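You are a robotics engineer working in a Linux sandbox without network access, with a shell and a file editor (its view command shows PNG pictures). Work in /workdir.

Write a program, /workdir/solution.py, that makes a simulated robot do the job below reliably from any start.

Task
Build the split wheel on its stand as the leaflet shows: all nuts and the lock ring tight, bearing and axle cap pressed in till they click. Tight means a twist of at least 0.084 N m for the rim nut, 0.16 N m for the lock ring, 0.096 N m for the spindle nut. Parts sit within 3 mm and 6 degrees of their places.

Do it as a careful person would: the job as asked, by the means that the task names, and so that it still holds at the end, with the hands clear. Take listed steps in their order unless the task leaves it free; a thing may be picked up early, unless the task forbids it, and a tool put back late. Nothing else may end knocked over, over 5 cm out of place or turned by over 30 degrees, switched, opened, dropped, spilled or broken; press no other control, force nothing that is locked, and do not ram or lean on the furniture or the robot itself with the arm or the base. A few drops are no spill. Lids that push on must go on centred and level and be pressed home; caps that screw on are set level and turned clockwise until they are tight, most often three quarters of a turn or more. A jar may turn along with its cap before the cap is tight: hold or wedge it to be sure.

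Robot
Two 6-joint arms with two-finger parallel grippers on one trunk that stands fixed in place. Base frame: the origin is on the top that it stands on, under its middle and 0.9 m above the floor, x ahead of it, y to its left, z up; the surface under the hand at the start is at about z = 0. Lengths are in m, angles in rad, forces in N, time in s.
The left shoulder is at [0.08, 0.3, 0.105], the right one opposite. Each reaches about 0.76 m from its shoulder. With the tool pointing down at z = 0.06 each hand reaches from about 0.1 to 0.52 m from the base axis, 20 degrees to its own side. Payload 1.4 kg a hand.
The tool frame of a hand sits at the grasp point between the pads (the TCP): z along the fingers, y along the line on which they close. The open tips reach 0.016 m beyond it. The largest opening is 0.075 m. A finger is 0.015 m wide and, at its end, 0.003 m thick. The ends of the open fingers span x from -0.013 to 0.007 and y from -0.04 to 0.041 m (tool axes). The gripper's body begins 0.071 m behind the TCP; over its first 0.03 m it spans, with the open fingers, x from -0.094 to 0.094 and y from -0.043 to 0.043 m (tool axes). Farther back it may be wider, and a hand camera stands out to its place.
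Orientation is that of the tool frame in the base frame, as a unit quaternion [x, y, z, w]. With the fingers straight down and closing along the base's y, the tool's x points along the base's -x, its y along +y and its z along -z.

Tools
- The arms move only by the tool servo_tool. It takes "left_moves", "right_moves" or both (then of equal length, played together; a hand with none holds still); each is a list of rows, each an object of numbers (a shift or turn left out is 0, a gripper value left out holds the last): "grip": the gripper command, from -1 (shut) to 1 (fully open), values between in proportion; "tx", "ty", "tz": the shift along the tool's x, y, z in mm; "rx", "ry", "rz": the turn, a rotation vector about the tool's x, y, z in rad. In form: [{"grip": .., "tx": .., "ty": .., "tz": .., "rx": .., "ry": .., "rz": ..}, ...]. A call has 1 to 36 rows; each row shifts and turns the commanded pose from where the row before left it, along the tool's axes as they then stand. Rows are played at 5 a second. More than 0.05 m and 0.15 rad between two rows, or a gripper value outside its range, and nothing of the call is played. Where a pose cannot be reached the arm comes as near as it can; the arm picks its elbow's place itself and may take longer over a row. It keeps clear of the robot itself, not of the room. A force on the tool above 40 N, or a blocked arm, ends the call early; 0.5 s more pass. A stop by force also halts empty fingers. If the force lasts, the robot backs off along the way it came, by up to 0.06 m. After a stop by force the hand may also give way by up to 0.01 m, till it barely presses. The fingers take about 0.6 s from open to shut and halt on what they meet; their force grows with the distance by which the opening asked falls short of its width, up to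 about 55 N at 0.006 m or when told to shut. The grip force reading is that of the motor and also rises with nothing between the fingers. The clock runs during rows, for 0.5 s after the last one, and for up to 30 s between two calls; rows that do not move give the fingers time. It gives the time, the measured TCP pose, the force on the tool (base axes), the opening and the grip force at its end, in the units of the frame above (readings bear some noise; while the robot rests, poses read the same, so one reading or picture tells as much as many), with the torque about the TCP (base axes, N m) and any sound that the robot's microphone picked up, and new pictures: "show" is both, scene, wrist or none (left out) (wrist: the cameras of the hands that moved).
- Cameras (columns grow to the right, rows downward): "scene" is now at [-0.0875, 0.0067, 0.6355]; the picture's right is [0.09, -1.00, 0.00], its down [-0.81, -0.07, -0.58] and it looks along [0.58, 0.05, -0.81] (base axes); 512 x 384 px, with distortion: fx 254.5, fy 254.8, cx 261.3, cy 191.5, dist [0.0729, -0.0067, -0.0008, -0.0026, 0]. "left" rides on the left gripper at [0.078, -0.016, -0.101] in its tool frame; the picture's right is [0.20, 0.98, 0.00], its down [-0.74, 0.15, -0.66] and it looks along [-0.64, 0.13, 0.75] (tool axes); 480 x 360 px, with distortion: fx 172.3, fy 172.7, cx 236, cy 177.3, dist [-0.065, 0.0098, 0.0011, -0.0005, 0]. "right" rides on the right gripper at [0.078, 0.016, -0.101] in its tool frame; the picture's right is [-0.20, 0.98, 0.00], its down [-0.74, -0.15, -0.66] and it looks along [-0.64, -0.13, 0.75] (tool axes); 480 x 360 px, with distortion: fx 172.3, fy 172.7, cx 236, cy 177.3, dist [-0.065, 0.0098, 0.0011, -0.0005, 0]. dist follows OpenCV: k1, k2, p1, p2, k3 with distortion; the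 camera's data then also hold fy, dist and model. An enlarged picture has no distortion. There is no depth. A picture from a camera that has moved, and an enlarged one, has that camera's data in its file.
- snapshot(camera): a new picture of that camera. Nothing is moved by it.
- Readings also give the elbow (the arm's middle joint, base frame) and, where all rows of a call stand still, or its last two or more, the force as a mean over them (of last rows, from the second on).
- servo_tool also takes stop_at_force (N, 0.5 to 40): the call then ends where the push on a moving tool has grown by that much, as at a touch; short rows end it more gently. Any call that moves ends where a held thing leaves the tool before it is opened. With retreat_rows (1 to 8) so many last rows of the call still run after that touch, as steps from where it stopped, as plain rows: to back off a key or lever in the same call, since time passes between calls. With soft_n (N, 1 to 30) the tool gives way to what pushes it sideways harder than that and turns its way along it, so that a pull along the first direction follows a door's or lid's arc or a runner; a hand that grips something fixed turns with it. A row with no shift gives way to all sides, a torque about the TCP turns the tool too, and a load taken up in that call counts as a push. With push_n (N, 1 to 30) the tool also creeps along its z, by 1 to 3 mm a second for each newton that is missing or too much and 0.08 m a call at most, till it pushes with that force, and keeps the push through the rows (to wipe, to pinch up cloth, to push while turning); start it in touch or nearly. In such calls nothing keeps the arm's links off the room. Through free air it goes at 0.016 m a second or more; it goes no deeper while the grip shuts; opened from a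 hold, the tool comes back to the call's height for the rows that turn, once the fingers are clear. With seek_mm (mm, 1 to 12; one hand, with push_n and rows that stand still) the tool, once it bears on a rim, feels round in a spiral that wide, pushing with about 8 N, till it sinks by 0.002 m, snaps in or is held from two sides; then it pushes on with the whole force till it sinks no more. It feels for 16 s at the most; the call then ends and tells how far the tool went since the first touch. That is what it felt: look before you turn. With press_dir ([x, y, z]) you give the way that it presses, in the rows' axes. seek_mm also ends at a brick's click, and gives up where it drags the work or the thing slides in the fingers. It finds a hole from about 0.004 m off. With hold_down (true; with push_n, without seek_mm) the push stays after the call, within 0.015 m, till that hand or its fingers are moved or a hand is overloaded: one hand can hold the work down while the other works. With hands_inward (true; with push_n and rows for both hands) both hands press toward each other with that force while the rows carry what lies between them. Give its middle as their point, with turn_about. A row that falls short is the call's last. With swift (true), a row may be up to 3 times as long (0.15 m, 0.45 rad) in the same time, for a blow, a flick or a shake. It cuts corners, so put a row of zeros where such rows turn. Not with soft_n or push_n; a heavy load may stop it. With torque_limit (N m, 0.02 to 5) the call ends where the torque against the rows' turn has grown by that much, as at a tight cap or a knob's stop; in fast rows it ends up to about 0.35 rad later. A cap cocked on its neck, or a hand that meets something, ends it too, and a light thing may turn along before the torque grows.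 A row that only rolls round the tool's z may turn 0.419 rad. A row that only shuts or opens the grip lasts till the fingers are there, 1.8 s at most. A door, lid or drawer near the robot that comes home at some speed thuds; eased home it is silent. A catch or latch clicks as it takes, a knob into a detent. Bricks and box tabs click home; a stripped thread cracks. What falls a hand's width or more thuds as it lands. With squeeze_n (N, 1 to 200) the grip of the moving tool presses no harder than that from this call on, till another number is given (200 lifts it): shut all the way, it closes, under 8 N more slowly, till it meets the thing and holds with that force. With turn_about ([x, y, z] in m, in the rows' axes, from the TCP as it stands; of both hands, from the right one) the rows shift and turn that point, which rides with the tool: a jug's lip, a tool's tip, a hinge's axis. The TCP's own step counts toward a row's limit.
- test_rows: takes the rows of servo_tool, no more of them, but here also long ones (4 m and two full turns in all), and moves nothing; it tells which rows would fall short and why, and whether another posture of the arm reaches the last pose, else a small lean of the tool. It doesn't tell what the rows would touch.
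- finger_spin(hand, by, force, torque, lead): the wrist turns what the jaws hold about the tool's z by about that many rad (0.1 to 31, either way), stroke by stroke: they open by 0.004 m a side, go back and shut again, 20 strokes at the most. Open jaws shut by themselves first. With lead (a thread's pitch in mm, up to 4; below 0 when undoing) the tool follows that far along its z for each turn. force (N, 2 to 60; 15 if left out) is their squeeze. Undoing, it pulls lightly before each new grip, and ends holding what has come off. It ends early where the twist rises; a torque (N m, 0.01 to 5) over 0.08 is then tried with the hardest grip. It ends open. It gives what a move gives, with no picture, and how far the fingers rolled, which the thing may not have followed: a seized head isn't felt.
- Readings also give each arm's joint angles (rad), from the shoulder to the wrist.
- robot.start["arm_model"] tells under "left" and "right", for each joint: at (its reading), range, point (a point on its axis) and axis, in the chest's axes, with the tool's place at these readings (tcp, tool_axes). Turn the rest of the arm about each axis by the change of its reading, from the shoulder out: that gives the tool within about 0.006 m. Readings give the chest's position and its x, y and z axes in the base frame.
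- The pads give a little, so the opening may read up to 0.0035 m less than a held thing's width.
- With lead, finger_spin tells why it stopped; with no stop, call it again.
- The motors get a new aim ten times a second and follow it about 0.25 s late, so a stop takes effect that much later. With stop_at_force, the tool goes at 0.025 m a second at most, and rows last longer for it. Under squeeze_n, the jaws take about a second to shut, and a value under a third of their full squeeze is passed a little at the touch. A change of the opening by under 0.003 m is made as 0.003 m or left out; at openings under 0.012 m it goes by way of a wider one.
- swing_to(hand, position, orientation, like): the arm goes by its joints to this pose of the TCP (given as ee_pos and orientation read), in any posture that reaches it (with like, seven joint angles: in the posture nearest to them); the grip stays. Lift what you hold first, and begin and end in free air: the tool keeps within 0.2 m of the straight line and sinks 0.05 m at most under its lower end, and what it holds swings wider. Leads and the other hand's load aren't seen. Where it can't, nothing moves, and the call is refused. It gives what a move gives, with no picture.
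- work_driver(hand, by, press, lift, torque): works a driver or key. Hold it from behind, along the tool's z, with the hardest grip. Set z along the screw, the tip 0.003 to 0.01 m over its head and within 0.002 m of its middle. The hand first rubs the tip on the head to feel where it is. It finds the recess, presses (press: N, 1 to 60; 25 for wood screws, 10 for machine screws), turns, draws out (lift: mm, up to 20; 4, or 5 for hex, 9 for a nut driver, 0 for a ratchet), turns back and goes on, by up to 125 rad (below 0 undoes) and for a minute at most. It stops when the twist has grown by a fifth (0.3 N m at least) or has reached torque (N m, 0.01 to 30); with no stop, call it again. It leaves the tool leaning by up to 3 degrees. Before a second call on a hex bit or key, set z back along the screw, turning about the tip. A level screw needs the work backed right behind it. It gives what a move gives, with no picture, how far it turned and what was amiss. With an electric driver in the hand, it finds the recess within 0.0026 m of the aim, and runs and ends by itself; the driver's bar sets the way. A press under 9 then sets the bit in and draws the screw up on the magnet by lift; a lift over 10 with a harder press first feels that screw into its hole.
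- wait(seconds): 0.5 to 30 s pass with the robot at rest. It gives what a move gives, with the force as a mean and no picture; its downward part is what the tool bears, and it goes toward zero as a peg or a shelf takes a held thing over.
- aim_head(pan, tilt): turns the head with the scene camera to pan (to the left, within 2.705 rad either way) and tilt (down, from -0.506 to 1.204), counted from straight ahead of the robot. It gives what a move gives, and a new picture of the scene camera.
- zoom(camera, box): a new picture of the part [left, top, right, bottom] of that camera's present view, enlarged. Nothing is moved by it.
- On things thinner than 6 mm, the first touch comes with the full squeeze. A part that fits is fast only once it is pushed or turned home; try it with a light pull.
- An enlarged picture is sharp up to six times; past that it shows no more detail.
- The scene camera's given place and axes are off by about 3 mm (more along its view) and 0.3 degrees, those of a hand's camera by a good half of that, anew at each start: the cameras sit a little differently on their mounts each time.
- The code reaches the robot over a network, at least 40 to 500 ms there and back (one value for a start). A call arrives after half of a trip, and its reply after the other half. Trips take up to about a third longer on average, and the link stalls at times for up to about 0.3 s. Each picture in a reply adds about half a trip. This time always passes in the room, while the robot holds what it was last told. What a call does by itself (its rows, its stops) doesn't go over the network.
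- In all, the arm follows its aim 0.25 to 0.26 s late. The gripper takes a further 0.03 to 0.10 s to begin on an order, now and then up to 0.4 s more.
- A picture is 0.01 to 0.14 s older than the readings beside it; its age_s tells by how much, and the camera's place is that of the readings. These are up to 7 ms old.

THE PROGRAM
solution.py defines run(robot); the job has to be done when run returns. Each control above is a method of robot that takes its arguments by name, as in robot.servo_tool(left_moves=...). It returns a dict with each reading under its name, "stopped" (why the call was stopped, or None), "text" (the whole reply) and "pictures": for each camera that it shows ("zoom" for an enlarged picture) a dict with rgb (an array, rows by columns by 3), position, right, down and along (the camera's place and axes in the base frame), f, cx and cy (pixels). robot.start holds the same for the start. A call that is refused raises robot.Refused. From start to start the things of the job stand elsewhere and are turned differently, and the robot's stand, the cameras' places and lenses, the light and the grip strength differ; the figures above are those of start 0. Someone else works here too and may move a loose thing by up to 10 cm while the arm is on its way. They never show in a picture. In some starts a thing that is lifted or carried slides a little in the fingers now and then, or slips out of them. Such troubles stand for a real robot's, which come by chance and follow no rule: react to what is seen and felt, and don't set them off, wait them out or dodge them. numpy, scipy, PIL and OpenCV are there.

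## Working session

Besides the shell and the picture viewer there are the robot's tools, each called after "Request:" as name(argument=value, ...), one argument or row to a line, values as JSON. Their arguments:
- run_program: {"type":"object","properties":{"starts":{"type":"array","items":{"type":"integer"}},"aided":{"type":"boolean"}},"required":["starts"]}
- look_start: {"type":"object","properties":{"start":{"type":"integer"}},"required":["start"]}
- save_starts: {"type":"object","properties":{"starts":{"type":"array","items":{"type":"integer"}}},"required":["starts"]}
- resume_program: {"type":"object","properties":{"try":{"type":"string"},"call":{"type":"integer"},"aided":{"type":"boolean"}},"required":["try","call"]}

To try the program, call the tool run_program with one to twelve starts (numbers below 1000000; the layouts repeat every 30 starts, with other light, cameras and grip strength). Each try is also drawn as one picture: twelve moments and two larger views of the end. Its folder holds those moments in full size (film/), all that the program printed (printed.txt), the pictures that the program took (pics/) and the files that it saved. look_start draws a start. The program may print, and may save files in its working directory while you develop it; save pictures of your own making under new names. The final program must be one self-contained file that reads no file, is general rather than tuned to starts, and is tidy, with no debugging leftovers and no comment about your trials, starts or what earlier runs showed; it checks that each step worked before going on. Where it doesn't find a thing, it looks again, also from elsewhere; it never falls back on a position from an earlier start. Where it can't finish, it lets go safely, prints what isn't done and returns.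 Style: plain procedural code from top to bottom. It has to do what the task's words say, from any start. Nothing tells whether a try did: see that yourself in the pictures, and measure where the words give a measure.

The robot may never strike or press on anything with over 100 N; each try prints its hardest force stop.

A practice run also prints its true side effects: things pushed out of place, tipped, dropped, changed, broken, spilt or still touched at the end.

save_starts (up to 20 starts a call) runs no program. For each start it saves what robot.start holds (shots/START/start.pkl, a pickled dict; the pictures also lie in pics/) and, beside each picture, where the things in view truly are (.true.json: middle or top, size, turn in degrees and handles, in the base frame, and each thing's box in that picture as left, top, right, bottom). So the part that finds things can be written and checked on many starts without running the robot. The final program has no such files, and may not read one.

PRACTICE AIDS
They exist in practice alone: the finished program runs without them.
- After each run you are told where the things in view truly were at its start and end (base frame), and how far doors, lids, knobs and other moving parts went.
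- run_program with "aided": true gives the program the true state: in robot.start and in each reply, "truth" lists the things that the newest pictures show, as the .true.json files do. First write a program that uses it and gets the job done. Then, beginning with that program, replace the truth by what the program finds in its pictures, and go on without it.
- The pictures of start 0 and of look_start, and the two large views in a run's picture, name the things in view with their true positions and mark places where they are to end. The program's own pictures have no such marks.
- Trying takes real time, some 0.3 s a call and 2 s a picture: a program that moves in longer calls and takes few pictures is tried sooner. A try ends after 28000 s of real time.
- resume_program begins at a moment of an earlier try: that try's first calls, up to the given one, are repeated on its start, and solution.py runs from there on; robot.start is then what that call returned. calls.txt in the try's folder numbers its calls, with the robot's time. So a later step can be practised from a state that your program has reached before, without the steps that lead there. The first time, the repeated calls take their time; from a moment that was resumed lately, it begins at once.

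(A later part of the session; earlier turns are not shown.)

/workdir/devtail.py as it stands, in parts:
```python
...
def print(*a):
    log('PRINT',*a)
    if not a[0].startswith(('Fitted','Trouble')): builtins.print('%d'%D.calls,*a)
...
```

```bash
cd /workdir; f(){ awk -v a=$2 -v b=$3 '$1>=a && $1<=b' runs/015_start$1/log.txt | grep -v '^ *[0-9]* *[0-9.]* *>' | grep -v 'PARK\|CALL_UP\|WITHDRAW\|BACK_OFF' | cut -c1-200; echo -----; }; f 0 129 150; f 1 84 101; f 3 79 98 | head -24; f 3 191 273 | grep -v '=move\|=travel' | head -50
```

```text
 129  230.7    =move right [307.5 -48.5 51.3] yaw 45 -> None miss [0.70 1.0 3.9 0.30 -0.38 0.01] lag [0.74 1.0 4.0] 
 129  230.7 RESULT axle spacer regained
 129  230.7 JOB B?
 129  230.7 CHECKPOINT hub bearing
 129  230.7 LOCATE hub bearing hub bearing
 130  235.7   =travel right [170.0 -470.0 170.0] yaw -57 0.075 -> None miss [0.50 -0.79 1.3 -0.09 0.03 -0.02] lag [0.51 -0.79 1.3] 
 141  236.8  find hub bearing [242.7 -155.3 9.0] yaw -0 lean 0 TRUTH  3.3s
 141  236.8 =plan_carry hub bearing hub bearing -> plan right cost 3.1 pitch 22  1.7s
 141  236.8 TAKE hub bearing plan right cost 3.1 pitch 22
 142  248.8  =travel right [238.0 -156.5 50.5] yaw 15 0.0396 -> None miss [-0.35 -1.1 -0.77 -0.34 0.37 0.12] lag [-0.38 -1.1 -0.79] 
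 143  248.8  look m=0.71 n=586 dtool [-0.28 -0.14 0.89 0.05 -0.02 0.07] | hub bearing m=0.46 n=104 d [-0.89 -4.8 -0.06 0.00 0.00 0.00] TRUTH   UNSEEN
 143  248.8 PRINT Trouble with the hub bearing: it is not where it was.
 145  252.0   =move right [237.0 -156.7 65.9] yaw 15 -> None miss [0.36 1.0 2.5 0.10 0.01 0.12] lag [0.39 1.0 2.5] 
 145  252.0 LOCATE hub bearing hub bearing
 146  252.0  look m=0.76 n=400 dtool [-0.39 0.07 -0.03 -0.06 0.02 0.06]  
 146  252.0  find hub bearing [237.4 -156.1 22.1] yaw 102 lean 90 TRUTH  1.8s
 146  252.0 SHIFT hub bearing
 146  252.0  =plan_lift hub bearing -> plan right cost 21.9 pitch 132  
 146  252.0  TAKE hub bearing plan right cost 21.9 pitch 132
 147  259.9   =travel right [238.3 -160.7 56.6] yaw 102 0.0396 -> None miss [-0.18 0.57 -1.1 0.18 0.29 0.20] lag [-0.18 0.57 -1.1] 
 148  259.9   look m=0.78 n=591 dtool [-0.33 -0.65 -0.22 0.02 0.04 0.02] | hub bearing m=0.44 n=45 d [7.5 3.9 0.07 -0.00 -0.00 -3.6] TRUTH   UNSEEN
 148  259.9 PRINT Trouble with the hub bearing: it is not where it was.
 150  263.2   =move right [237.9 -161.8 72.9] yaw 102 -> None miss [1.2 0.59 2.4 0.02 -0.10 -0.23] lag [1.2 0.56 2.4] 
 150  263.2 LOCATE hub bearing hub bearing
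-----
  84  153.8 look m=0.86 n=634 dtool [0.93 -1.0 0.32 -0.18 -0.15 -0.01] | tyre m=0.90 n=219 d [0.51 0.03 0.68 -0.16 0.01 -0.00] TRUTH [314.0 92.0 47.0] t0 y-87.0  
  84  153.8 RESULT tyre [0.51 0.03 0.68 -0.16 0.01 -0.23] TRUTH [314.0 92.0 47.0] t0 y-87.0
  84  153.8 JOB n?
  84  153.8 CHECKPOINT rim nut
  84  153.8 LOCATE rim nut rim nut
  85  158.4   =travel left [170.0 470.0 170.0] yaw 57 0.075 -> None miss [0.45 -0.69 -0.51 -0.09 0.14 -0.04] lag [0.48 -0.73 -0.53] 
  96  159.5  find rim nut [402.4 -22.7 15.5] yaw 83 lean 90 TRUTH [402.0 -18.0 14.0] t0 y-90.0 1.8s
  96  159.5 SHIFT rim nut
  96  159.5  =plan_lift rim nut -> None  
  96  159.5  NUDGE rim nut
  96  159.5   =plan_nudge rim nut -> nudge left [408.2 -9.0 27.4] yaw 40 lean 47 by [-48.8 -48.8 0.00]  2.9s
  97  173.8   =travel left [383.1 -23.6 54.9] yaw 40 0 -> None miss [-0.84 1.9 -3.0 0.26 -0.15 0.20] lag [-0.89 1.8 -3.1] 
  97  173.8   HOME_IN left rim nut 2 2 2
  98  173.8    look m=0.77 n=428 dtool [0.62 -1.1 0.42 -0.24 -0.07 -0.11] | rim nut m=0.30 n=142 d [-4.1 -2.2 -0.15 0.00 -0.00 8.6] TRUTH [402.0 -18.0 14.0] t0 y-90.0  UNSEEN
  98  173.8 PRINT Trouble with the rim nut: it is not where it was.
 100  177.3   =move left [384.5 -26.5 74.4] yaw 40 -> None miss [-0.44 -0.87 4.5 -0.39 -0.31 -0.04] lag [-0.45 -0.84 4.6] 
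 100  177.3 LOCATE rim nut rim nut
 101  177.3  look m=0.99 n=344 dtool [-0.76 -0.59 -0.37 -0.05 0.07 -0.07]  
 101  177.3  find rim nut [365.5 7.3 9.0] yaw 28 lean 0 TRUTH [365.0 5.0 14.0] t0 y-60.0 0.4s
 101  177.3 =plan_carry rim nut rim nut -> None  
 101  177.3 SHIFT rim nut
 101  177.3  =plan_lift rim nut -> None  
 101  177.3  NUDGE rim nut
 101  177.3   =plan_nudge rim nut -> None  
 101  177.3 PRINT Trouble with the rim nut: it can't be reached.
-----
  79  158.3 look m=0.86 n=730 dtool [0.42 -1.1 0.46 -0.11 -0.12 -0.01] | tyre m=0.87 n=234 d [0.11 -0.48 0.69 -0.19 -0.04 -0.00] TRUTH [314.0 92.0 47.0] t0 y-87.0  
  79  158.3 RESULT tyre [0.11 -0.48 0.69 -0.19 -0.04 -0.15] TRUTH [314.0 92.0 47.0] t0 y-87.0
  79  158.3 JOB w?
  79  158.3 CHECKPOINT rim washer
  79  158.3 LOCATE rim washer rim washer
  80  162.7   =travel left [170.0 470.0 170.0] yaw 57 0.075 -> None miss [-2.2 -0.72 1.9 0.30 -0.01 0.46] lag [-2.2 -0.71 1.9] 
  91  163.9  find rim washer False 1.7s
  91  163.9  LOOK_FROM_AFAR left [313.7 99.7 59.0] 1.3
  92  173.6   =travel left [237.3 66.4 150.1] yaw 15 -> None miss [-0.29 -0.39 -0.99 0.19 0.06 -0.07] lag [-0.32 -0.41 -1.0] 
  93  173.6   look m=0.90 n=669 dtool [-1.2 -1.2 -0.41 -0.17 0.27 -0.10]  
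  93  173.6  find rim washer [348.8 135.2 82.0] yaw 0 lean 0 TRUTH [322.0 2.0 10.0] t0 y125.0 1.2s
  93  173.6 =plan_carry rim washer rim washer -> plan left cost 1.0 pitch 0  
  93  173.6 TAKE rim washer plan left cost 1.0 pitch 0
  94  180.8  =travel left [348.8 135.2 117.5] yaw -45 0.031 -> None miss [-0.65 0.60 0.20 -0.01 0.11 0.38] lag [-0.65 0.59 0.19] 
  95  180.8  look m=0.85 n=455 dtool [-0.92 -0.65 -0.22 -0.04 -0.03 0.02] | rim washer m=0.40 n=63 d [-1.3 1.6 -0.01 0.00 0.00 0.00] TRUTH [322.0 2.0 10.0] t0 y125.0  UNSEEN
  95  180.8 PRINT Trouble with the rim washer: it is not where it was.
  97  184.2   =move left [348.2 133.8 132.9] yaw -45 -> None miss [-0.28 0.40 0.39 0.08 0.21 0.11] lag [-0.30 0.43 0.36] 
  97  184.2 LOCATE rim washer rim washer
  98  184.2  look m=0.91 n=427 dtool [0.54 0.27 0.18 -0.06 -0.09 0.05]  
  98  184.2  find rim washer False 1.7s
-----
 191  322.5 PRINT Job w? failed: the rim washer is nowhere to be seen
 191  322.5 JOB G?
 191  322.5 CHECKPOINT axle spacer
 191  322.5 LOCATE axle spacer axle spacer
 203  326.1  find axle spacer [250.7 35.4 9.0] yaw -0 lean 0 TRUTH [259.0 27.0 14.0] t0 y165.0 0.9s
 203  326.1 =plan_carry axle spacer axle spacer -> None  
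 203  326.1 SHIFT axle spacer
 203  326.1  =plan_lift axle spacer -> None  
 203  326.1  NUDGE axle spacer
 203  326.1   =plan_nudge axle spacer -> nudge right [264.2 18.8 25.7] yaw -30 lean 36 by [-38.1 22.0 0.00]  1.6s
 204  338.8   HOME_IN right axle spacer 2 2 2
 205  338.8    look m=0.88 n=285 dtool [0.89 -0.31 0.71 -0.07 0.14 0.24] | axle spacer m=0.93 n=102 d [7.8 -0.35 0.04 0.00 0.00 0.00] TRUTH [259.0 27.0 14.0] t0 y165.0  
 207  341.7    look m=0.83 n=268 dtool [-0.50 0.71 -0.50 -0.07 0.04 -0.00] | axle spacer m=0.83 n=105 d [0.43 -0.30 -0.04 0.00 0.00 0.00] TRUTH [259.0 27.0 14.0] t0 y165.0  
 209  344.7    look m=0.85 n=266 dtool [0.06 0.11 -0.10 -0.05 -0.01 0.04] | axle spacer m=0.79 n=102 d [-0.04 0.06 -0.01 0.00 0.00 0.00] TRUTH [259.0 27.0 14.0] t0 y165.0  
 212  353.3 LOCATE axle spacer axle spacer
 213  353.3  look m=0.82 n=214 dtool [-0.14 0.22 -0.63 -0.13 0.12 0.12]  
 213  353.3  find axle spacer [223.5 54.2 9.0] yaw -0 lean 0 TRUTH [224.0 47.0 14.0] t0 y157.0 0.4s
 213  353.3 =plan_carry axle spacer axle spacer -> plan left cost 10.6 pitch 42  
 213  353.3 TAKE axle spacer plan left cost 10.6 pitch 42
 216  365.8  look m=0.84 n=440 dtool [0.35 -0.81 -0.64 -0.12 0.25 -0.05] | axle spacer m=0.97 n=72 d [0.10 0.20 0.12 0.00 0.00 0.00] TRUTH [224.0 47.0 14.0] t0 y157.0  
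 217  368.2  HOME_IN left axle spacer 2 2.5 1.5
 218  368.2   look m=0.79 n=282 dtool [-0.16 -0.65 0.24 -0.05 -0.24 0.05] | axle spacer m=0.89 n=126 d [0.07 0.07 0.11 0.00 0.00 0.00] TRUTH [224.0 47.0 14.0] t0 y157.0  
 221  371.9  look m=0.70 n=140 dtool [-0.07 0.34 -0.34 -0.23 0.09 0.11] | held m=0.93 n=72 d [-0.00 0.07 0.24 0.11 -0.21 -0.00]  
 221  371.9 SET_DOWN left
 221  371.9  =plan_rest left -> [372.0 224.4 9.3] yaw -45  
 223  378.0  look m=0.90 n=61 dtool [-0.57 0.53 -0.41 0.11 0.03 0.08] | held m=0.87 n=45 d [-0.12 -0.03 -0.04 0.16 0.72 -0.00]  
 225  380.7  look m=0.92 n=49 dtool [0.36 0.75 0.22 0.02 -0.01 0.12] | held m=0.98 n=46 d [0.06 -0.04 0.05 -0.12 -0.43 -0.00]  
 226  382.8  LET_GO left loose [373.7 224.4 9.0] yaw -45
 228  386.1 RESULT axle spacer regained
 228  386.1 JOB N?
 228  386.1 CHECKPOINT spindle nut
 228  386.1 LOCATE spindle nut spindle nut
 240  392.0  find spindle nut [218.8 121.8 9.0] yaw 0 lean 0 TRUTH  1.7s
 240  392.0 =plan_carry spindle nut spindle nut -> None  
 240  392.0 SHIFT spindle nut
 240  392.0  =plan_lift spindle nut -> None  
 240  392.0  NUDGE spindle nut
 240  392.0   =plan_nudge spindle nut -> nudge left [223.9 141.3 26.8] yaw 60 lean 24 by [-9.5 -16.5 0.00]  2.1s
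 241  404.9   HOME_IN left spindle nut 2 2 2
 242  404.9    look m=0.94 n=189 dtool [0.25 -0.26 -0.35 0.03 0.01 -0.01] | spindle nut m=0.95 n=172 d [-0.03 -0.30 0.06 0.00 0.00 -0.22] TRUTH [219.0 114.0 14.0] t0 y-90.0  
 245  412.8 LOCATE spindle nut spindle nut
 246  412.8  look m=0.97 n=70 dtool [-0.31 0.19 0.01 0.00 0.01 0.01]  
 246  412.8  find spindle nut [221.2 108.3 9.0] yaw 1 lean 0 TRUTH [221.0 101.0 14.0] t0 y-89.0 1.7s
 246  412.8 =plan_carry spindle nut spindle nut -> None  
 246  412.8 SHIFT spindle nut
 246  412.8  =plan_lift spindle nut -> None  
 246  412.8  NUDGE spindle nut
 246  412.8   =plan_nudge spindle nut -> nudge left [215.7 95.3 75.4] yaw 173 lean 66 by [-10.1 37.7 0.00]  4.3s
 246  412.8 PRINT Trouble with the spindle nut: there is no free way for the arm.
 248  425.0 =plan_carry spindle nut spindle nut -> None  
```

```bash
cd /workdir; for r in 013 014 015; do for d in runs/${r}_start*; do grep -n -m1 -A40 'has been moved\|not where it was' $d/log.txt | grep -m2 'PRINT\|find' | cut -c1-170 | sed "s|^|$d |"; done; done; python3 - <<'E'
import cv2,numpy as np,glob
fs=sorted(glob.glob('/workdir/runs/015_start3/s0*.jpg'));print(fs)
ims=[cv2.imread(f)[380:820,850:1350] for f in fs]
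for i,f in zip(ims,fs): cv2.putText(i,f[-9:],(5,20),0,0.7,(0,255,255),2)
while len(ims)%4: ims.append(ims[0]*0)
cv2.imwrite('/tmp/m.png',cv2.resize(np.vstack([np.hstack(ims[k:k+4]) for k in range(0,len(ims),4)]),None,fx=0.7,fy=0.7))
E
```

```text
runs/013_start0 389: 161  252.9 PRINT Trouble with the rim nut: it is not where it was.
runs/013_start0 397- 164  256.1  find rim nut [399.6 -13.3 11.7] yaw 2 lean 3 TRUTH [402.0 -18.0 14.0] t0 y-90.0 2.5s
runs/013_start1 946: 411  758.4 PRINT Trouble with the rim nut: it is not where it was.
runs/013_start1 954- 414  762.2  find rim nut [360.2 -15.9 9.0] yaw 1 lean 0 TRUTH [360.0 -18.0 14.0] t0 y-90.0 0.4s
runs/013_start2 564: 241  445.9 PRINT Trouble with the rim nut: it is not where it was.
runs/013_start2 572- 244  449.6  find rim nut [343.5 -159.4 9.0] yaw -12 lean 0 TRUTH [340.0 -159.0 14.0] t0 y-101.0 0.4s
runs/013_start3 374: 151  248.2 PRINT Trouble with the rim nut: it is not where it was.
runs/013_start3 382- 154  251.7  find rim nut [360.2 -10.3 9.0] yaw 2 lean 0 TRUTH [360.0 -18.0 14.0] t0 y-90.0 1.6s
runs/014_start11 598: 261  540.7 PRINT Trouble with the hub bearing: it is not where it was.
runs/014_start11 610- 275  551.5  find hub bearing False 4.3s
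runs/014_start4 50:  20   49.8 PRINT Trouble with the spindle nut: it is not where it was.
runs/014_start4 58-  23   53.9  find spindle nut False 4.4s
runs/014_start5 699: 288  549.9 PRINT Trouble with the axle spacer: it is not where it was.
runs/014_start5 707- 291  553.4  find axle spacer [313.2 -3.1 9.0] yaw -0 lean 0 TRUTH [311.0 -4.0 14.0] t0 y-89.0 0.4s
runs/014_start6 84:  34   70.1 PRINT Trouble with the tyre: it is not where it was.
runs/014_start6 92-  37   74.0  find tyre [292.8 274.8 9.0] yaw -0 lean 0 TRUTH [290.0 272.0 28.0] t0 y-90.0 0.3s
runs/015_start0 287: 143  248.8 PRINT Trouble with the hub bearing: it is not where it was.
runs/015_start0 295- 146  252.0  find hub bearing [237.4 -156.1 22.1] yaw 102 lean 90 TRUTH  1.8s
runs/015_start1 129:  54  107.9 PRINT Trouble with the tyre: it is not where it was.
runs/015_start1 137-  57  111.6  find tyre [289.5 298.6 9.0] yaw -0 lean 0 TRUTH [288.0 297.0 28.0] t0 y-90.0 0.3s
runs/015_start10 50:  20   50.9 PRINT Trouble with the spindle nut: it is not where it was.
runs/015_start10 58-  23   54.8  find spindle nut False 4.2s
runs/015_start3 205:  95  180.8 PRINT Trouble with the rim washer: it is not where it was.
runs/015_start3 213-  98  184.2  find rim washer False 1.7s
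runs/015_start4 414: 194  416.4 PRINT Trouble with the spindle nut: it is not where it was.
runs/015_start4 426- 208  431.1  find spindle nut [207.5 92.0 9.0] yaw 6 lean 0 TRUTH  1.4s
runs/015_start6 269: 125  296.7 PRINT Trouble with the lock ring: it is not where it was.
runs/015_start6 281- 139  308.0  find lock ring [245.7 -108.4 9.0] yaw 5 lean 0 TRUTH [243.0 -112.0 14.0] t0 y-91.0 1.2s
runs/015_start9 316: 148  236.6 PRINT Trouble with the wide washer: it is not where it was.
runs/015_start9 324- 151  240.0  find wide washer False 1.3s
['/workdir/runs/015_start3/s0013.jpg', '/workdir/runs/015_start3/s0091.jpg', '/workdir/runs/015_start3/s0110.jpg', '/workdir/runs/015_start3/s0140.jpg', '/workdir/runs/015_start3/s0157.jpg', '/workdir/runs/015_start3/s0172.jpg', '/workdir/runs/015_start3/s0186.jpg', '/workdir/runs/015_start3/s0203.jpg', '/workdir/runs/015_start3/s0240.jpg', '/workdir/runs/015_start3/s0272.jpg']
```

View /tmp/m.png

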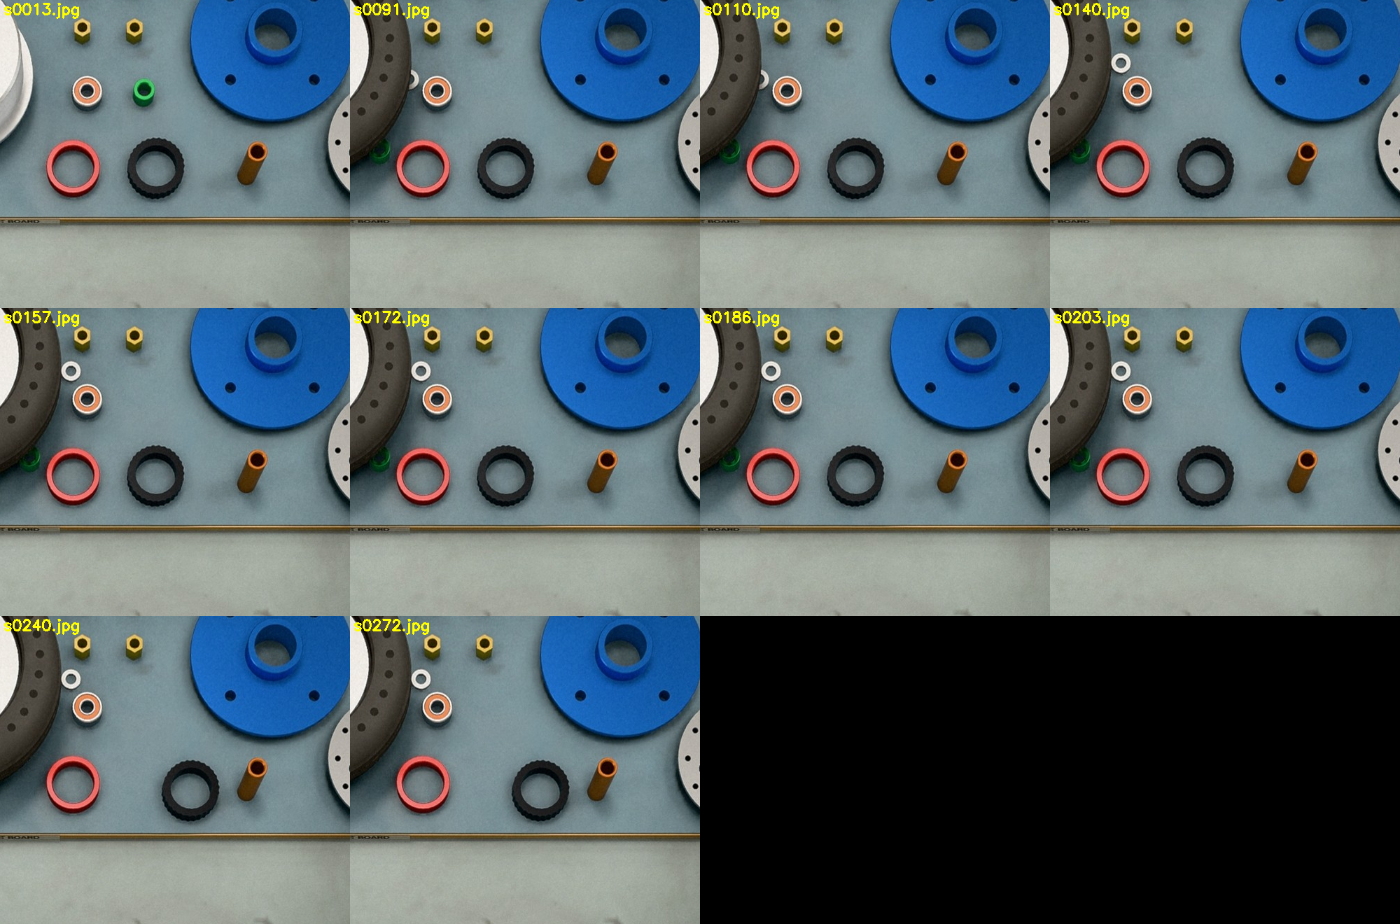

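```bash
cd /workdir; f(){ awk -v a=$2 -v b=$3 '$1>=a && $1<=b' runs/015_start$1/log.txt | grep -v 'CALL_UP\|WITHDRAW\|BACK_OFF' | cut -c1-220; echo -----; }; f 2 57 66; f 4 20 30 | grep -v '>.*F \['; f 4 120 128| grep -v '>.*F \['; tail -30 runs/015_start7/log.txt | grep -v '>.*F \[' | cut -c1-180; grep -n 'JOB\|PRINT\|find' runs/015_start7/log.txt | cut -c1-150 | tail -22
```

```text
  57  121.6   look m=0.89 n=270 dtool [0.67 -0.20 0.46 0.09 0.07 -0.05] | held m=0.86 n=64 d [0.00 -0.01 0.23 -0.01 -0.01 0.03]  
  58  124.2    > r 6  F [-0.10 1.9 1.2] Tq [-0.04 0.04 -0.01] w 12.0 gf 59.6 z 36.0 q5,7 [1.1 -1.8]  
  58  124.2   =move right [265.7 171.6 26.2] yaw 180 0.004 -> None miss [-0.30 -1.1 -1.9 -0.55 -0.08 0.01] lag [1.1 -1.5 -4.7] 
  58  124.2   LET_GO right loose [272.2 173.0 9.0] yaw 60
  59  126.0     > r 4  F [0.00 -0.70 -0.40] Tq [-0.01 0.00 0.03] w 19.9 gf 0.0 z 34.5 q5,7 [1.1 -1.8]  
  59  126.0    =move right [266.0 172.7 28.1] yaw 180 {'opening': 0.02} -> None miss [-0.71 0.83 1.5 0.23 0.11 0.04] lag [-0.71 0.82 1.5] 
  60  129.7      > r 14  F [0.90 -0.30 -0.30] Tq [0.01 0.01 -0.01] w 19.9 gf 0.1 z 121.6 q5,7 [1.5 -1.8]  
  60  129.7     =move right [266.7 171.9 114.7] yaw 180 -> None miss [-0.75 0.71 0.77 -0.12 -0.02 -0.03] lag [-0.75 0.69 0.79] 
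  60  129.7 RESULT rim nut [-81.2 45.6 -61.0 0.00 0.00 60.1] TRUTH [266.0 172.0 28.0] t0 y-29.0
  60  129.7 JOB Y
  60  129.7 CHECKPOINT tyre
  60  129.7 =plan_carry tyre tyre -> plan left cost 2.7 pitch 10  2.2s
  60  129.7 TAKE tyre plan left cost 2.7 pitch 10
  60  129.7   PARK right
  60  129.7 PRINT Trouble with the tyre: there is no free way for the arm.
  61  135.4  > r 1  F [0.20 0.30 -0.80] Tq [-0.03 0.02 -0.02] w 27.9 gf 0.1 z 121.7 q5,7 [1.5 -1.8]  
  62  137.5    > r 5  F [-0.70 -1.1 -0.30] Tq [0.00 0.00 -0.03] w 27.9 gf 0.1 z 135.1 q5,7 [1.5 -1.8]  
  62  137.5   =move right [267.3 171.3 130.0] yaw 180 -> None miss [-0.11 0.53 2.7 -1.1 0.47 0.05] lag [-0.27 0.11 2.6] 
  62  137.5 =plan_carry tyre tyre -> plan left cost 2.7 pitch 10  2.1s
  62  137.5 TAKE tyre plan left cost 2.7 pitch 10
  62  137.5   PARK right
  62  137.5 PRINT Trouble with the tyre: there is no free way for the arm.
  63  143.1  > r 1  F [-0.80 1.4 0.00] Tq [0.00 -0.01 0.02] w 35.9 gf 0.1 z 134.8 q5,7 [1.5 -1.8]  
  64  145.0    > r 5  F [0.90 5.3 1.7] Tq [-0.02 0.00 0.00] w 35.9 gf 0.0 z 150.2 q5,7 [1.5 -1.8]  
  64  145.0   =move right [267.6 170.9 143.0] yaw 180 -> None miss [0.89 1.2 0.72 -1.9 0.72 -0.09] lag [0.41 0.70 3.3] 
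  64  145.0 =plan_carry tyre tyre -> plan left cost 2.7 pitch 10  2.2s
  64  145.0 TAKE tyre plan left cost 2.7 pitch 10
  64  145.0   PARK right
  65  157.5     > r 36  F [-0.80 1.1 -0.20] Tq [-0.02 0.03 -0.01] w 74.9 gf 0.1 z 178.4 q5,7 [1.4 -0.05]  
  66  158.7     > r 2  F [-0.30 -0.40 1.1] Tq [0.03 0.00 0.01] w 74.9 gf 0.1 z 171.2 q5,7 [1.4 -0.04]  
  66  158.7    =travel right [170.0 -470.0 170.0] yaw -57 0.075 -> None miss [0.82 0.40 1.0 -0.01 -0.22 -0.03] lag [0.84 0.41 1.0] 2.3s
-----
  20   54.3    look m=0.88 n=687 dtool [0.20 -1.9 -2.4 0.25 -0.03 0.03]  
  21   58.4   =travel left [242.2 -86.1 48.5] yaw -39 0.0615 -> None miss [1.1 0.65 -1.4 0.24 0.17 0.05] lag [1.0 0.65 -1.4] 
  22   58.4   look m=0.84 n=552 dtool [0.49 -0.49 -2.0 0.11 0.06 -0.11] | lock ring m=0.85 n=347 d [-0.06 -0.17 0.14 0.00 0.00 0.30] TRUTH [244.0 -80.0 14.0] t0 y-90.0  
  23   61.4   =move left [242.2 -86.3 26.6] yaw -39 -> None miss [0.47 -1.3 1.2 -0.16 -0.03 0.09] lag [1.5 -0.59 -0.16] 
  23   61.4   HOME_IN left lock ring 2 2.5 1.5
  24   61.4    look m=0.84 n=562 dtool [0.06 0.09 0.28 -0.15 -0.04 0.04] | lock ring m=0.84 n=562 d [-0.12 0.10 -0.01 0.00 0.00 0.02] TRUTH [244.0 -80.0 14.0] t0 y-90.0  
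  26   66.5   =move left [242.0 -85.0 52.8] yaw -39 0.006 -> None miss [-0.34 -0.92 3.2 -0.40 -0.10 -0.00] lag [0.72 -0.24 1.7] 
  27   66.5   look m=1.00 n=3 dtool [-0.11 -0.08 -0.05 0.05 0.01 -0.00] | held m=0.82 n=483 d [0.08 -0.11 0.27 0.16 0.19 0.09] UNPLACED 
  27   66.5  SET_DOWN left
  27   66.5 PRINT Trouble with the lock ring: there is no room to put it down.
  28   70.1   =move left [242.3 -84.1 65.6] yaw -39 -> None miss [-0.11 0.83 -1.1 0.15 0.07 0.00] lag [0.49 0.70 0.65] 
  28   70.1 SHIFT lock ring
  28   70.1  =plan_lift lock ring -> plan left cost 0.9 pitch 0  1.7s
  28   70.1  TAKE lock ring plan left cost 0.9 pitch 0
  28   70.1    PARK right
  29   75.9   =travel left [242.0 -86.2 48.6] yaw -99 0.0615 -> None miss [-0.40 -1.2 0.29 -0.28 -0.16 -0.30] lag [0.19 -0.52 0.78] 
  30   75.9   look m=0.81 n=404 dtool [0.25 -0.64 -0.13 -0.02 -0.05 0.04] | lock ring m=0.85 n=281 d [1.9 0.37 0.09 0.00 0.00 -0.28] TRUTH [246.0 -80.0 14.0] t0 y-90.0 | held m=0.38 n=367 d [1.0 -0.88 -16.8 -15.1 1.9 -1.
-----
 120  261.2   =move left [355.1 192.6 27.4] yaw -101 {'run_up': np.True_} -> None miss [0.08 1.9 0.34 -0.32 0.01 0.40] lag [-1.4 2.8 -0.94] 
 121  261.2   look m=0.78 n=673 dtool [-0.25 0.08 0.08 0.00 0.06 0.02] | lock ring m=0.82 n=539 d [0.15 0.01 0.06 0.00 0.00 0.02] TRUTH [354.0 191.0 14.0] t0 y88.0  
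 123  266.0  =move left [355.6 190.8 54.0] yaw -101 0.006 -> None miss [2.4 -0.77 9.4 -0.51 -0.85 0.19] lag [1.3 0.24 7.9] 
 124  266.0  look m=0.61 n=18 dtool [-0.19 0.17 -0.15 -0.00 0.01 -0.04] | held m=0.85 n=406 d [-0.00 0.03 0.00 -0.15 0.19 0.23] UNPLACED 
 124  266.0 SET_DOWN left
 124  266.0  =plan_rest left -> [355.6 229.2 9.3] yaw 90  
 124  266.0 PRINT Trouble with the lock ring: there is no free way for the arm.
 125  271.5   =move left [353.1 191.6 100.6] yaw -101 -> None miss [0.15 -1.1 -4.3 -0.18 0.20 0.10] lag [-0.22 -0.69 3.8] 
 125  271.5 SET_DOWN left
 125  271.5  =plan_rest left -> [355.6 229.2 9.3] yaw 90  
 126  276.8  =travel left [348.9 230.9 51.9] yaw -15 -> None miss [1.6 2.7 -3.2 0.45 0.31 0.39] lag [1.3 2.0 -0.66] 
 127  276.8  look m=0.78 n=45 dtool [-0.63 -0.15 -0.70 -0.00 0.16 -0.02] | held m=0.94 n=288 d [0.19 -0.03 -0.16 -0.32 -0.96 0.26]  
 128  279.8  =move left [349.0 230.9 35.2] yaw -15 0.004 -> None miss [-1.3 -0.76 1.5 -0.06 -0.25 -0.11] lag [-0.10 1.2 0.77] 
-----
  File "solution.py", line 2281, in persist
    _persist(world,step,part,place)
    ~~~~~~~~^^^^^^^^^^^^^^^^^^^^^^^
  File "solution.py", line 2125, in persist
    if step(world, part, place):
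       ~~~~^^^^^^^^^^^^^^^^^^^^
  File "solution.py", line 2080, in fit_step
    shift(world, part)
    ~~~~~^^^^^^^^^^^^^
  File "solution.py", line 2217, in g
    try: r=f(*a,**k)
           ~^^^^^^^^
  File "solution.py", line 2065, in shift
    take(world, part, plan)
    ~~~~^^^^^^^^^^^^^^^^^^^
  File "solution.py", line 2217, in g
    try: r=f(*a,**k)
           ~^^^^^^^^
  File "solution.py", line 1763, in take
    play(world, arm, [arm.aim], 0, squeeze_n=GRASPS[kind].get("squeeze", 200))
    ~~~~^^^^^^^^^^^^^^^^^^^^^^^^^^^^^^^^^^^^^^^^^^^^^^^^^^^^^^^^^^^^^^^^^^^^^^
  File "solution.py", line 2269, in play
    r=_play(world,arm,aims,opening,**k)
  File "solution.py", line 980, in play
    reply = ask(world, "servo_tool", **{arm.name + "_moves": rows}, **options)
  File "solution.py", line 2342, in ask
    if D.time>LIMIT+60: raise Late()
                        ^^^^^^^^^^^^
<run_path>.Late

19:  13    9.6 find rim nut [402.4 -15.7 9.0] yaw 1 lean 0 TRUTH [402.0 -18.0 14.0] t0 y-90.0 0.6s
20:  13    9.6 find rim nut [360.3 -15.9 9.0] yaw -0 lean 0 TRUTH [360.0 -18.0 14.0] t0 y-90.0 0.4s
21:  13    9.6 find hub bearing [308.3 -20.3 9.0] yaw -0 lean 0 TRUTH  0.4s
22:  13    9.6 find lock ring [244.6 -78.5 9.0] yaw -5 lean 0 TRUTH [244.0 -80.0 14.0] t0 y-90.0 0.8s
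23:  13    9.6 find spindle nut [218.6 115.3 9.0] yaw 1 lean 0 TRUTH  1.1s
24:  13    9.6 find wide washer [229.2 177.5 18.0] yaw -0 lean 0 TRUTH [230.0 176.0 20.0] t0 y-90.0 0.8s
25:  13    9.6 find rim washer [390.4 424.5 18.0] yaw -0 lean 0 TRUTH [392.0 422.0 19.0] t0 y-90.0 1.1s
26:  13    9.6 find rim washer [270.2 424.0 18.0] yaw -0 lean 0 TRUTH [272.0 422.0 19.0] t0 y-90.0 1.3s
27:  13    9.6 find rim washer [350.5 424.2 18.0] yaw -0 lean 0 TRUTH [352.0 422.0 19.0] t0 y-90.0 1.4s
28:  13    9.6 find rim washer [310.2 424.3 18.0] yaw -0 lean 0 TRUTH [312.0 422.0 19.0] t0 y-90.0 1.6s
40:  18   43.1 JOB w3
67:  30   69.2 PRINT Trouble with the rim washer: it slipped out of the fingers.
75:  33   72.6  find rim washer [370.1 421.2 9.0] yaw -0 lean 0 TRUTH [371.0 419.0 10.0] t180 y-80.0 1.6s
99:  44   94.8 PRINT Trouble with the rim washer: it slipped out of the fingers.
111:  58  103.8  find rim washer [334.8 413.5 9.0] yaw -0 lean 0 TRUTH [336.0 411.0 10.0] t0 y105.0 1.4s
135:  69  131.1 PRINT Trouble with the rim washer: it slipped out of the fingers.
143:  72  134.3  find rim washer [299.2 402.6 9.0] yaw -0 lean 0 TRUTH [301.0 400.0 10.0] t0 y104.0 0.5s
178:  87  162.8 JOB W3
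201:  97  182.1 PRINT Trouble with the wide washer: it slipped out of the fingers.
209: 100  185.3  find wide washer [229.3 178.1 18.0] yaw -0 lean 0 TRUTH [230.0 177.0 20.0] t0 y-90.0 0.4s
231: 110  204.6 PRINT Trouble with the wide washer: it slipped out of the fingers.
243: 124  214.0  find wide washer [253.3 156.7 9.0] yaw -0 lean 0 TRUTH [254.0 155.0 11.0] t0 y-90.0 2.2s
```

```bash
cd /workdir; grep -n 'JOB\|PRINT\|find\|plan_\|DROP' runs/015_start7/log.txt | cut -c1-170 | awk -F: '$1>243' | head -50; awk '$1>=129 && $1<=203' runs/015_start9/log.txt | grep 'PRINT\|find\|plan_\|look' | cut -c1-190 | head -24
```

```text
244: 124  214.0 =plan_carry wide washer wide washer -> None  
246: 124  214.0  =plan_lift wide washer -> plan right cost 11.4 pitch 10 feels  
274: 138  250.3   =plan_rest right -> [353.4 -300.2 13.0] yaw 165  
290: 146  273.3 =plan_carry wide washer wide washer -> None  
292: 146  273.3  =plan_lift wide washer -> plan right cost 1.3 pitch 0 feels  
310: 154  285.7   =plan_rest right -> [389.3 -276.1 12.4] yaw 120  
325: 161  299.8 =plan_carry wide washer wide washer -> None  
327: 161  299.8  =plan_lift wide washer -> plan right cost 1.4 pitch 0 feels  
348: 171  313.2   =plan_rest right -> [389.3 -276.1 13.0] yaw 120  
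363: 178  325.1 =plan_carry wide washer wide washer -> None  
365: 178  325.1  =plan_lift wide washer -> plan right cost 1.4 pitch 0 feels  
386: 188  338.8   =plan_rest right -> [389.3 -276.1 12.3] yaw 120  
401: 195  350.3 =plan_carry wide washer wide washer -> None  
403: 195  350.3  =plan_lift wide washer -> plan right cost 1.4 pitch 0 feels  
427: 207  367.5   =plan_rest right -> [389.3 -276.1 12.2] yaw 120  
442: 214  379.5 =plan_carry wide washer wide washer -> None  
444: 214  379.5  =plan_lift wide washer -> plan right cost 1.4 pitch 0 feels  
465: 224  393.1   =plan_rest right -> [389.3 -276.1 13.1] yaw 120  
480: 231  404.4 =plan_carry wide washer wide washer -> None  
482: 231  404.4  =plan_lift wide washer -> plan right cost 1.4 pitch 0 feels  
503: 241  418.1   =plan_rest right -> [389.3 -276.1 12.8] yaw 120  
518: 248  429.6 =plan_carry wide washer wide washer -> None  
520: 248  429.6  =plan_lift wide washer -> plan right cost 1.4 pitch 0 feels  
541: 258  443.3   =plan_rest right -> [389.3 -276.1 13.2] yaw 120  
556: 265  454.9 =plan_carry wide washer wide washer -> None  
558: 265  454.9  =plan_lift wide washer -> plan right cost 1.4 pitch 0 feels  
579: 275  468.4   =plan_rest right -> [389.3 -276.1 13.0] yaw 120  
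594: 282  480.1 =plan_carry wide washer wide washer -> None  
596: 282  480.1  =plan_lift wide washer -> plan right cost 1.4 pitch 0 feels  
 129  212.6 PRINT Trouble with the wide washer: it slipped out of the fingers.
 132  215.5  look m=0.88 n=306 dtool [-0.53 -0.63 0.22 -0.13 0.15 -0.05]  
 132  215.5  find wide washer [254.3 120.7 18.0] yaw -0 lean 0 TRUTH [199.0 175.0 8.0] t148 y-87.0 1.7s
 132  215.5 =plan_carry wide washer wide washer -> None  
 132  215.5  =plan_lift wide washer -> None  
 132  215.5   =plan_nudge wide washer -> None  
 132  215.5 PRINT Trouble with the wide washer: it can't be reached.
 146  226.9  find wide washer [207.3 169.5 13.5] yaw -0 lean 0 TRUTH [199.0 175.0 8.0] t148 y-87.0 1.7s
 146  226.9 =plan_carry wide washer wide washer -> plan left cost 1.4 pitch 10  
 148  236.6  look m=0.65 n=199 dtool [0.04 -0.27 0.01 -0.06 0.03 0.03] | wide washer m=0.39 n=89 d [-1.2 1.4 -0.02 0.00 0.00 0.00] TRUTH [199.0 175.0 8.0] t148 y-87.0  UNSEEN
 148  236.6 PRINT Trouble with the wide washer: it is not where it was.
 151  240.0  look m=0.92 n=85 dtool [0.27 0.04 0.26 -0.01 -0.04 0.01]  
 151  240.0  find wide washer False 1.3s
 163  247.0  find wide washer [207.3 169.5 13.5] yaw -0 lean 0 TRUTH [199.0 175.0 8.0] t148 y-87.0 2.5s
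 163  247.0 =plan_carry wide washer wide washer -> plan left cost 1.4 pitch 10  1.1s
 165  258.6  look m=0.65 n=199 dtool [0.23 0.07 0.29 -0.03 0.01 0.02] | wide washer m=0.41 n=90 d [-1.5 1.1 -0.03 0.00 0.00 0.00] TRUTH [199.0 175.0 8.0] t148 y-87.0  UNSEEN
 165  258.6 PRINT Trouble with the wide washer: it is not where it was.
 179  267.0  find wide washer [207.3 169.5 13.5] yaw -0 lean 0 TRUTH [199.0 175.0 8.0] t148 y-87.0 2.6s
 179  267.0 =plan_carry wide washer wide washer -> plan left cost 1.4 pitch 10  1.4s
 181  278.6  look m=0.66 n=196 dtool [0.24 0.08 0.37 -0.05 0.00 0.03] | wide washer m=0.38 n=89 d [-1.5 0.96 -0.02 0.00 0.00 0.00] TRUTH [199.0 175.0 8.0] t148 y-87.0  UNSEEN
 181  278.6 PRINT Trouble with the wide washer: it is not where it was.
 184  281.7  look m=0.93 n=83 dtool [-0.21 -0.23 -0.24 0.01 0.01 -0.02]  
 184  281.7  find wide washer False 1.4s
 196  288.9  find wide washer [321.2 86.7 106.2] yaw 0 lean 7 TRUTH [199.0 175.0 8.0] t148 y-87.0 2.5s
```

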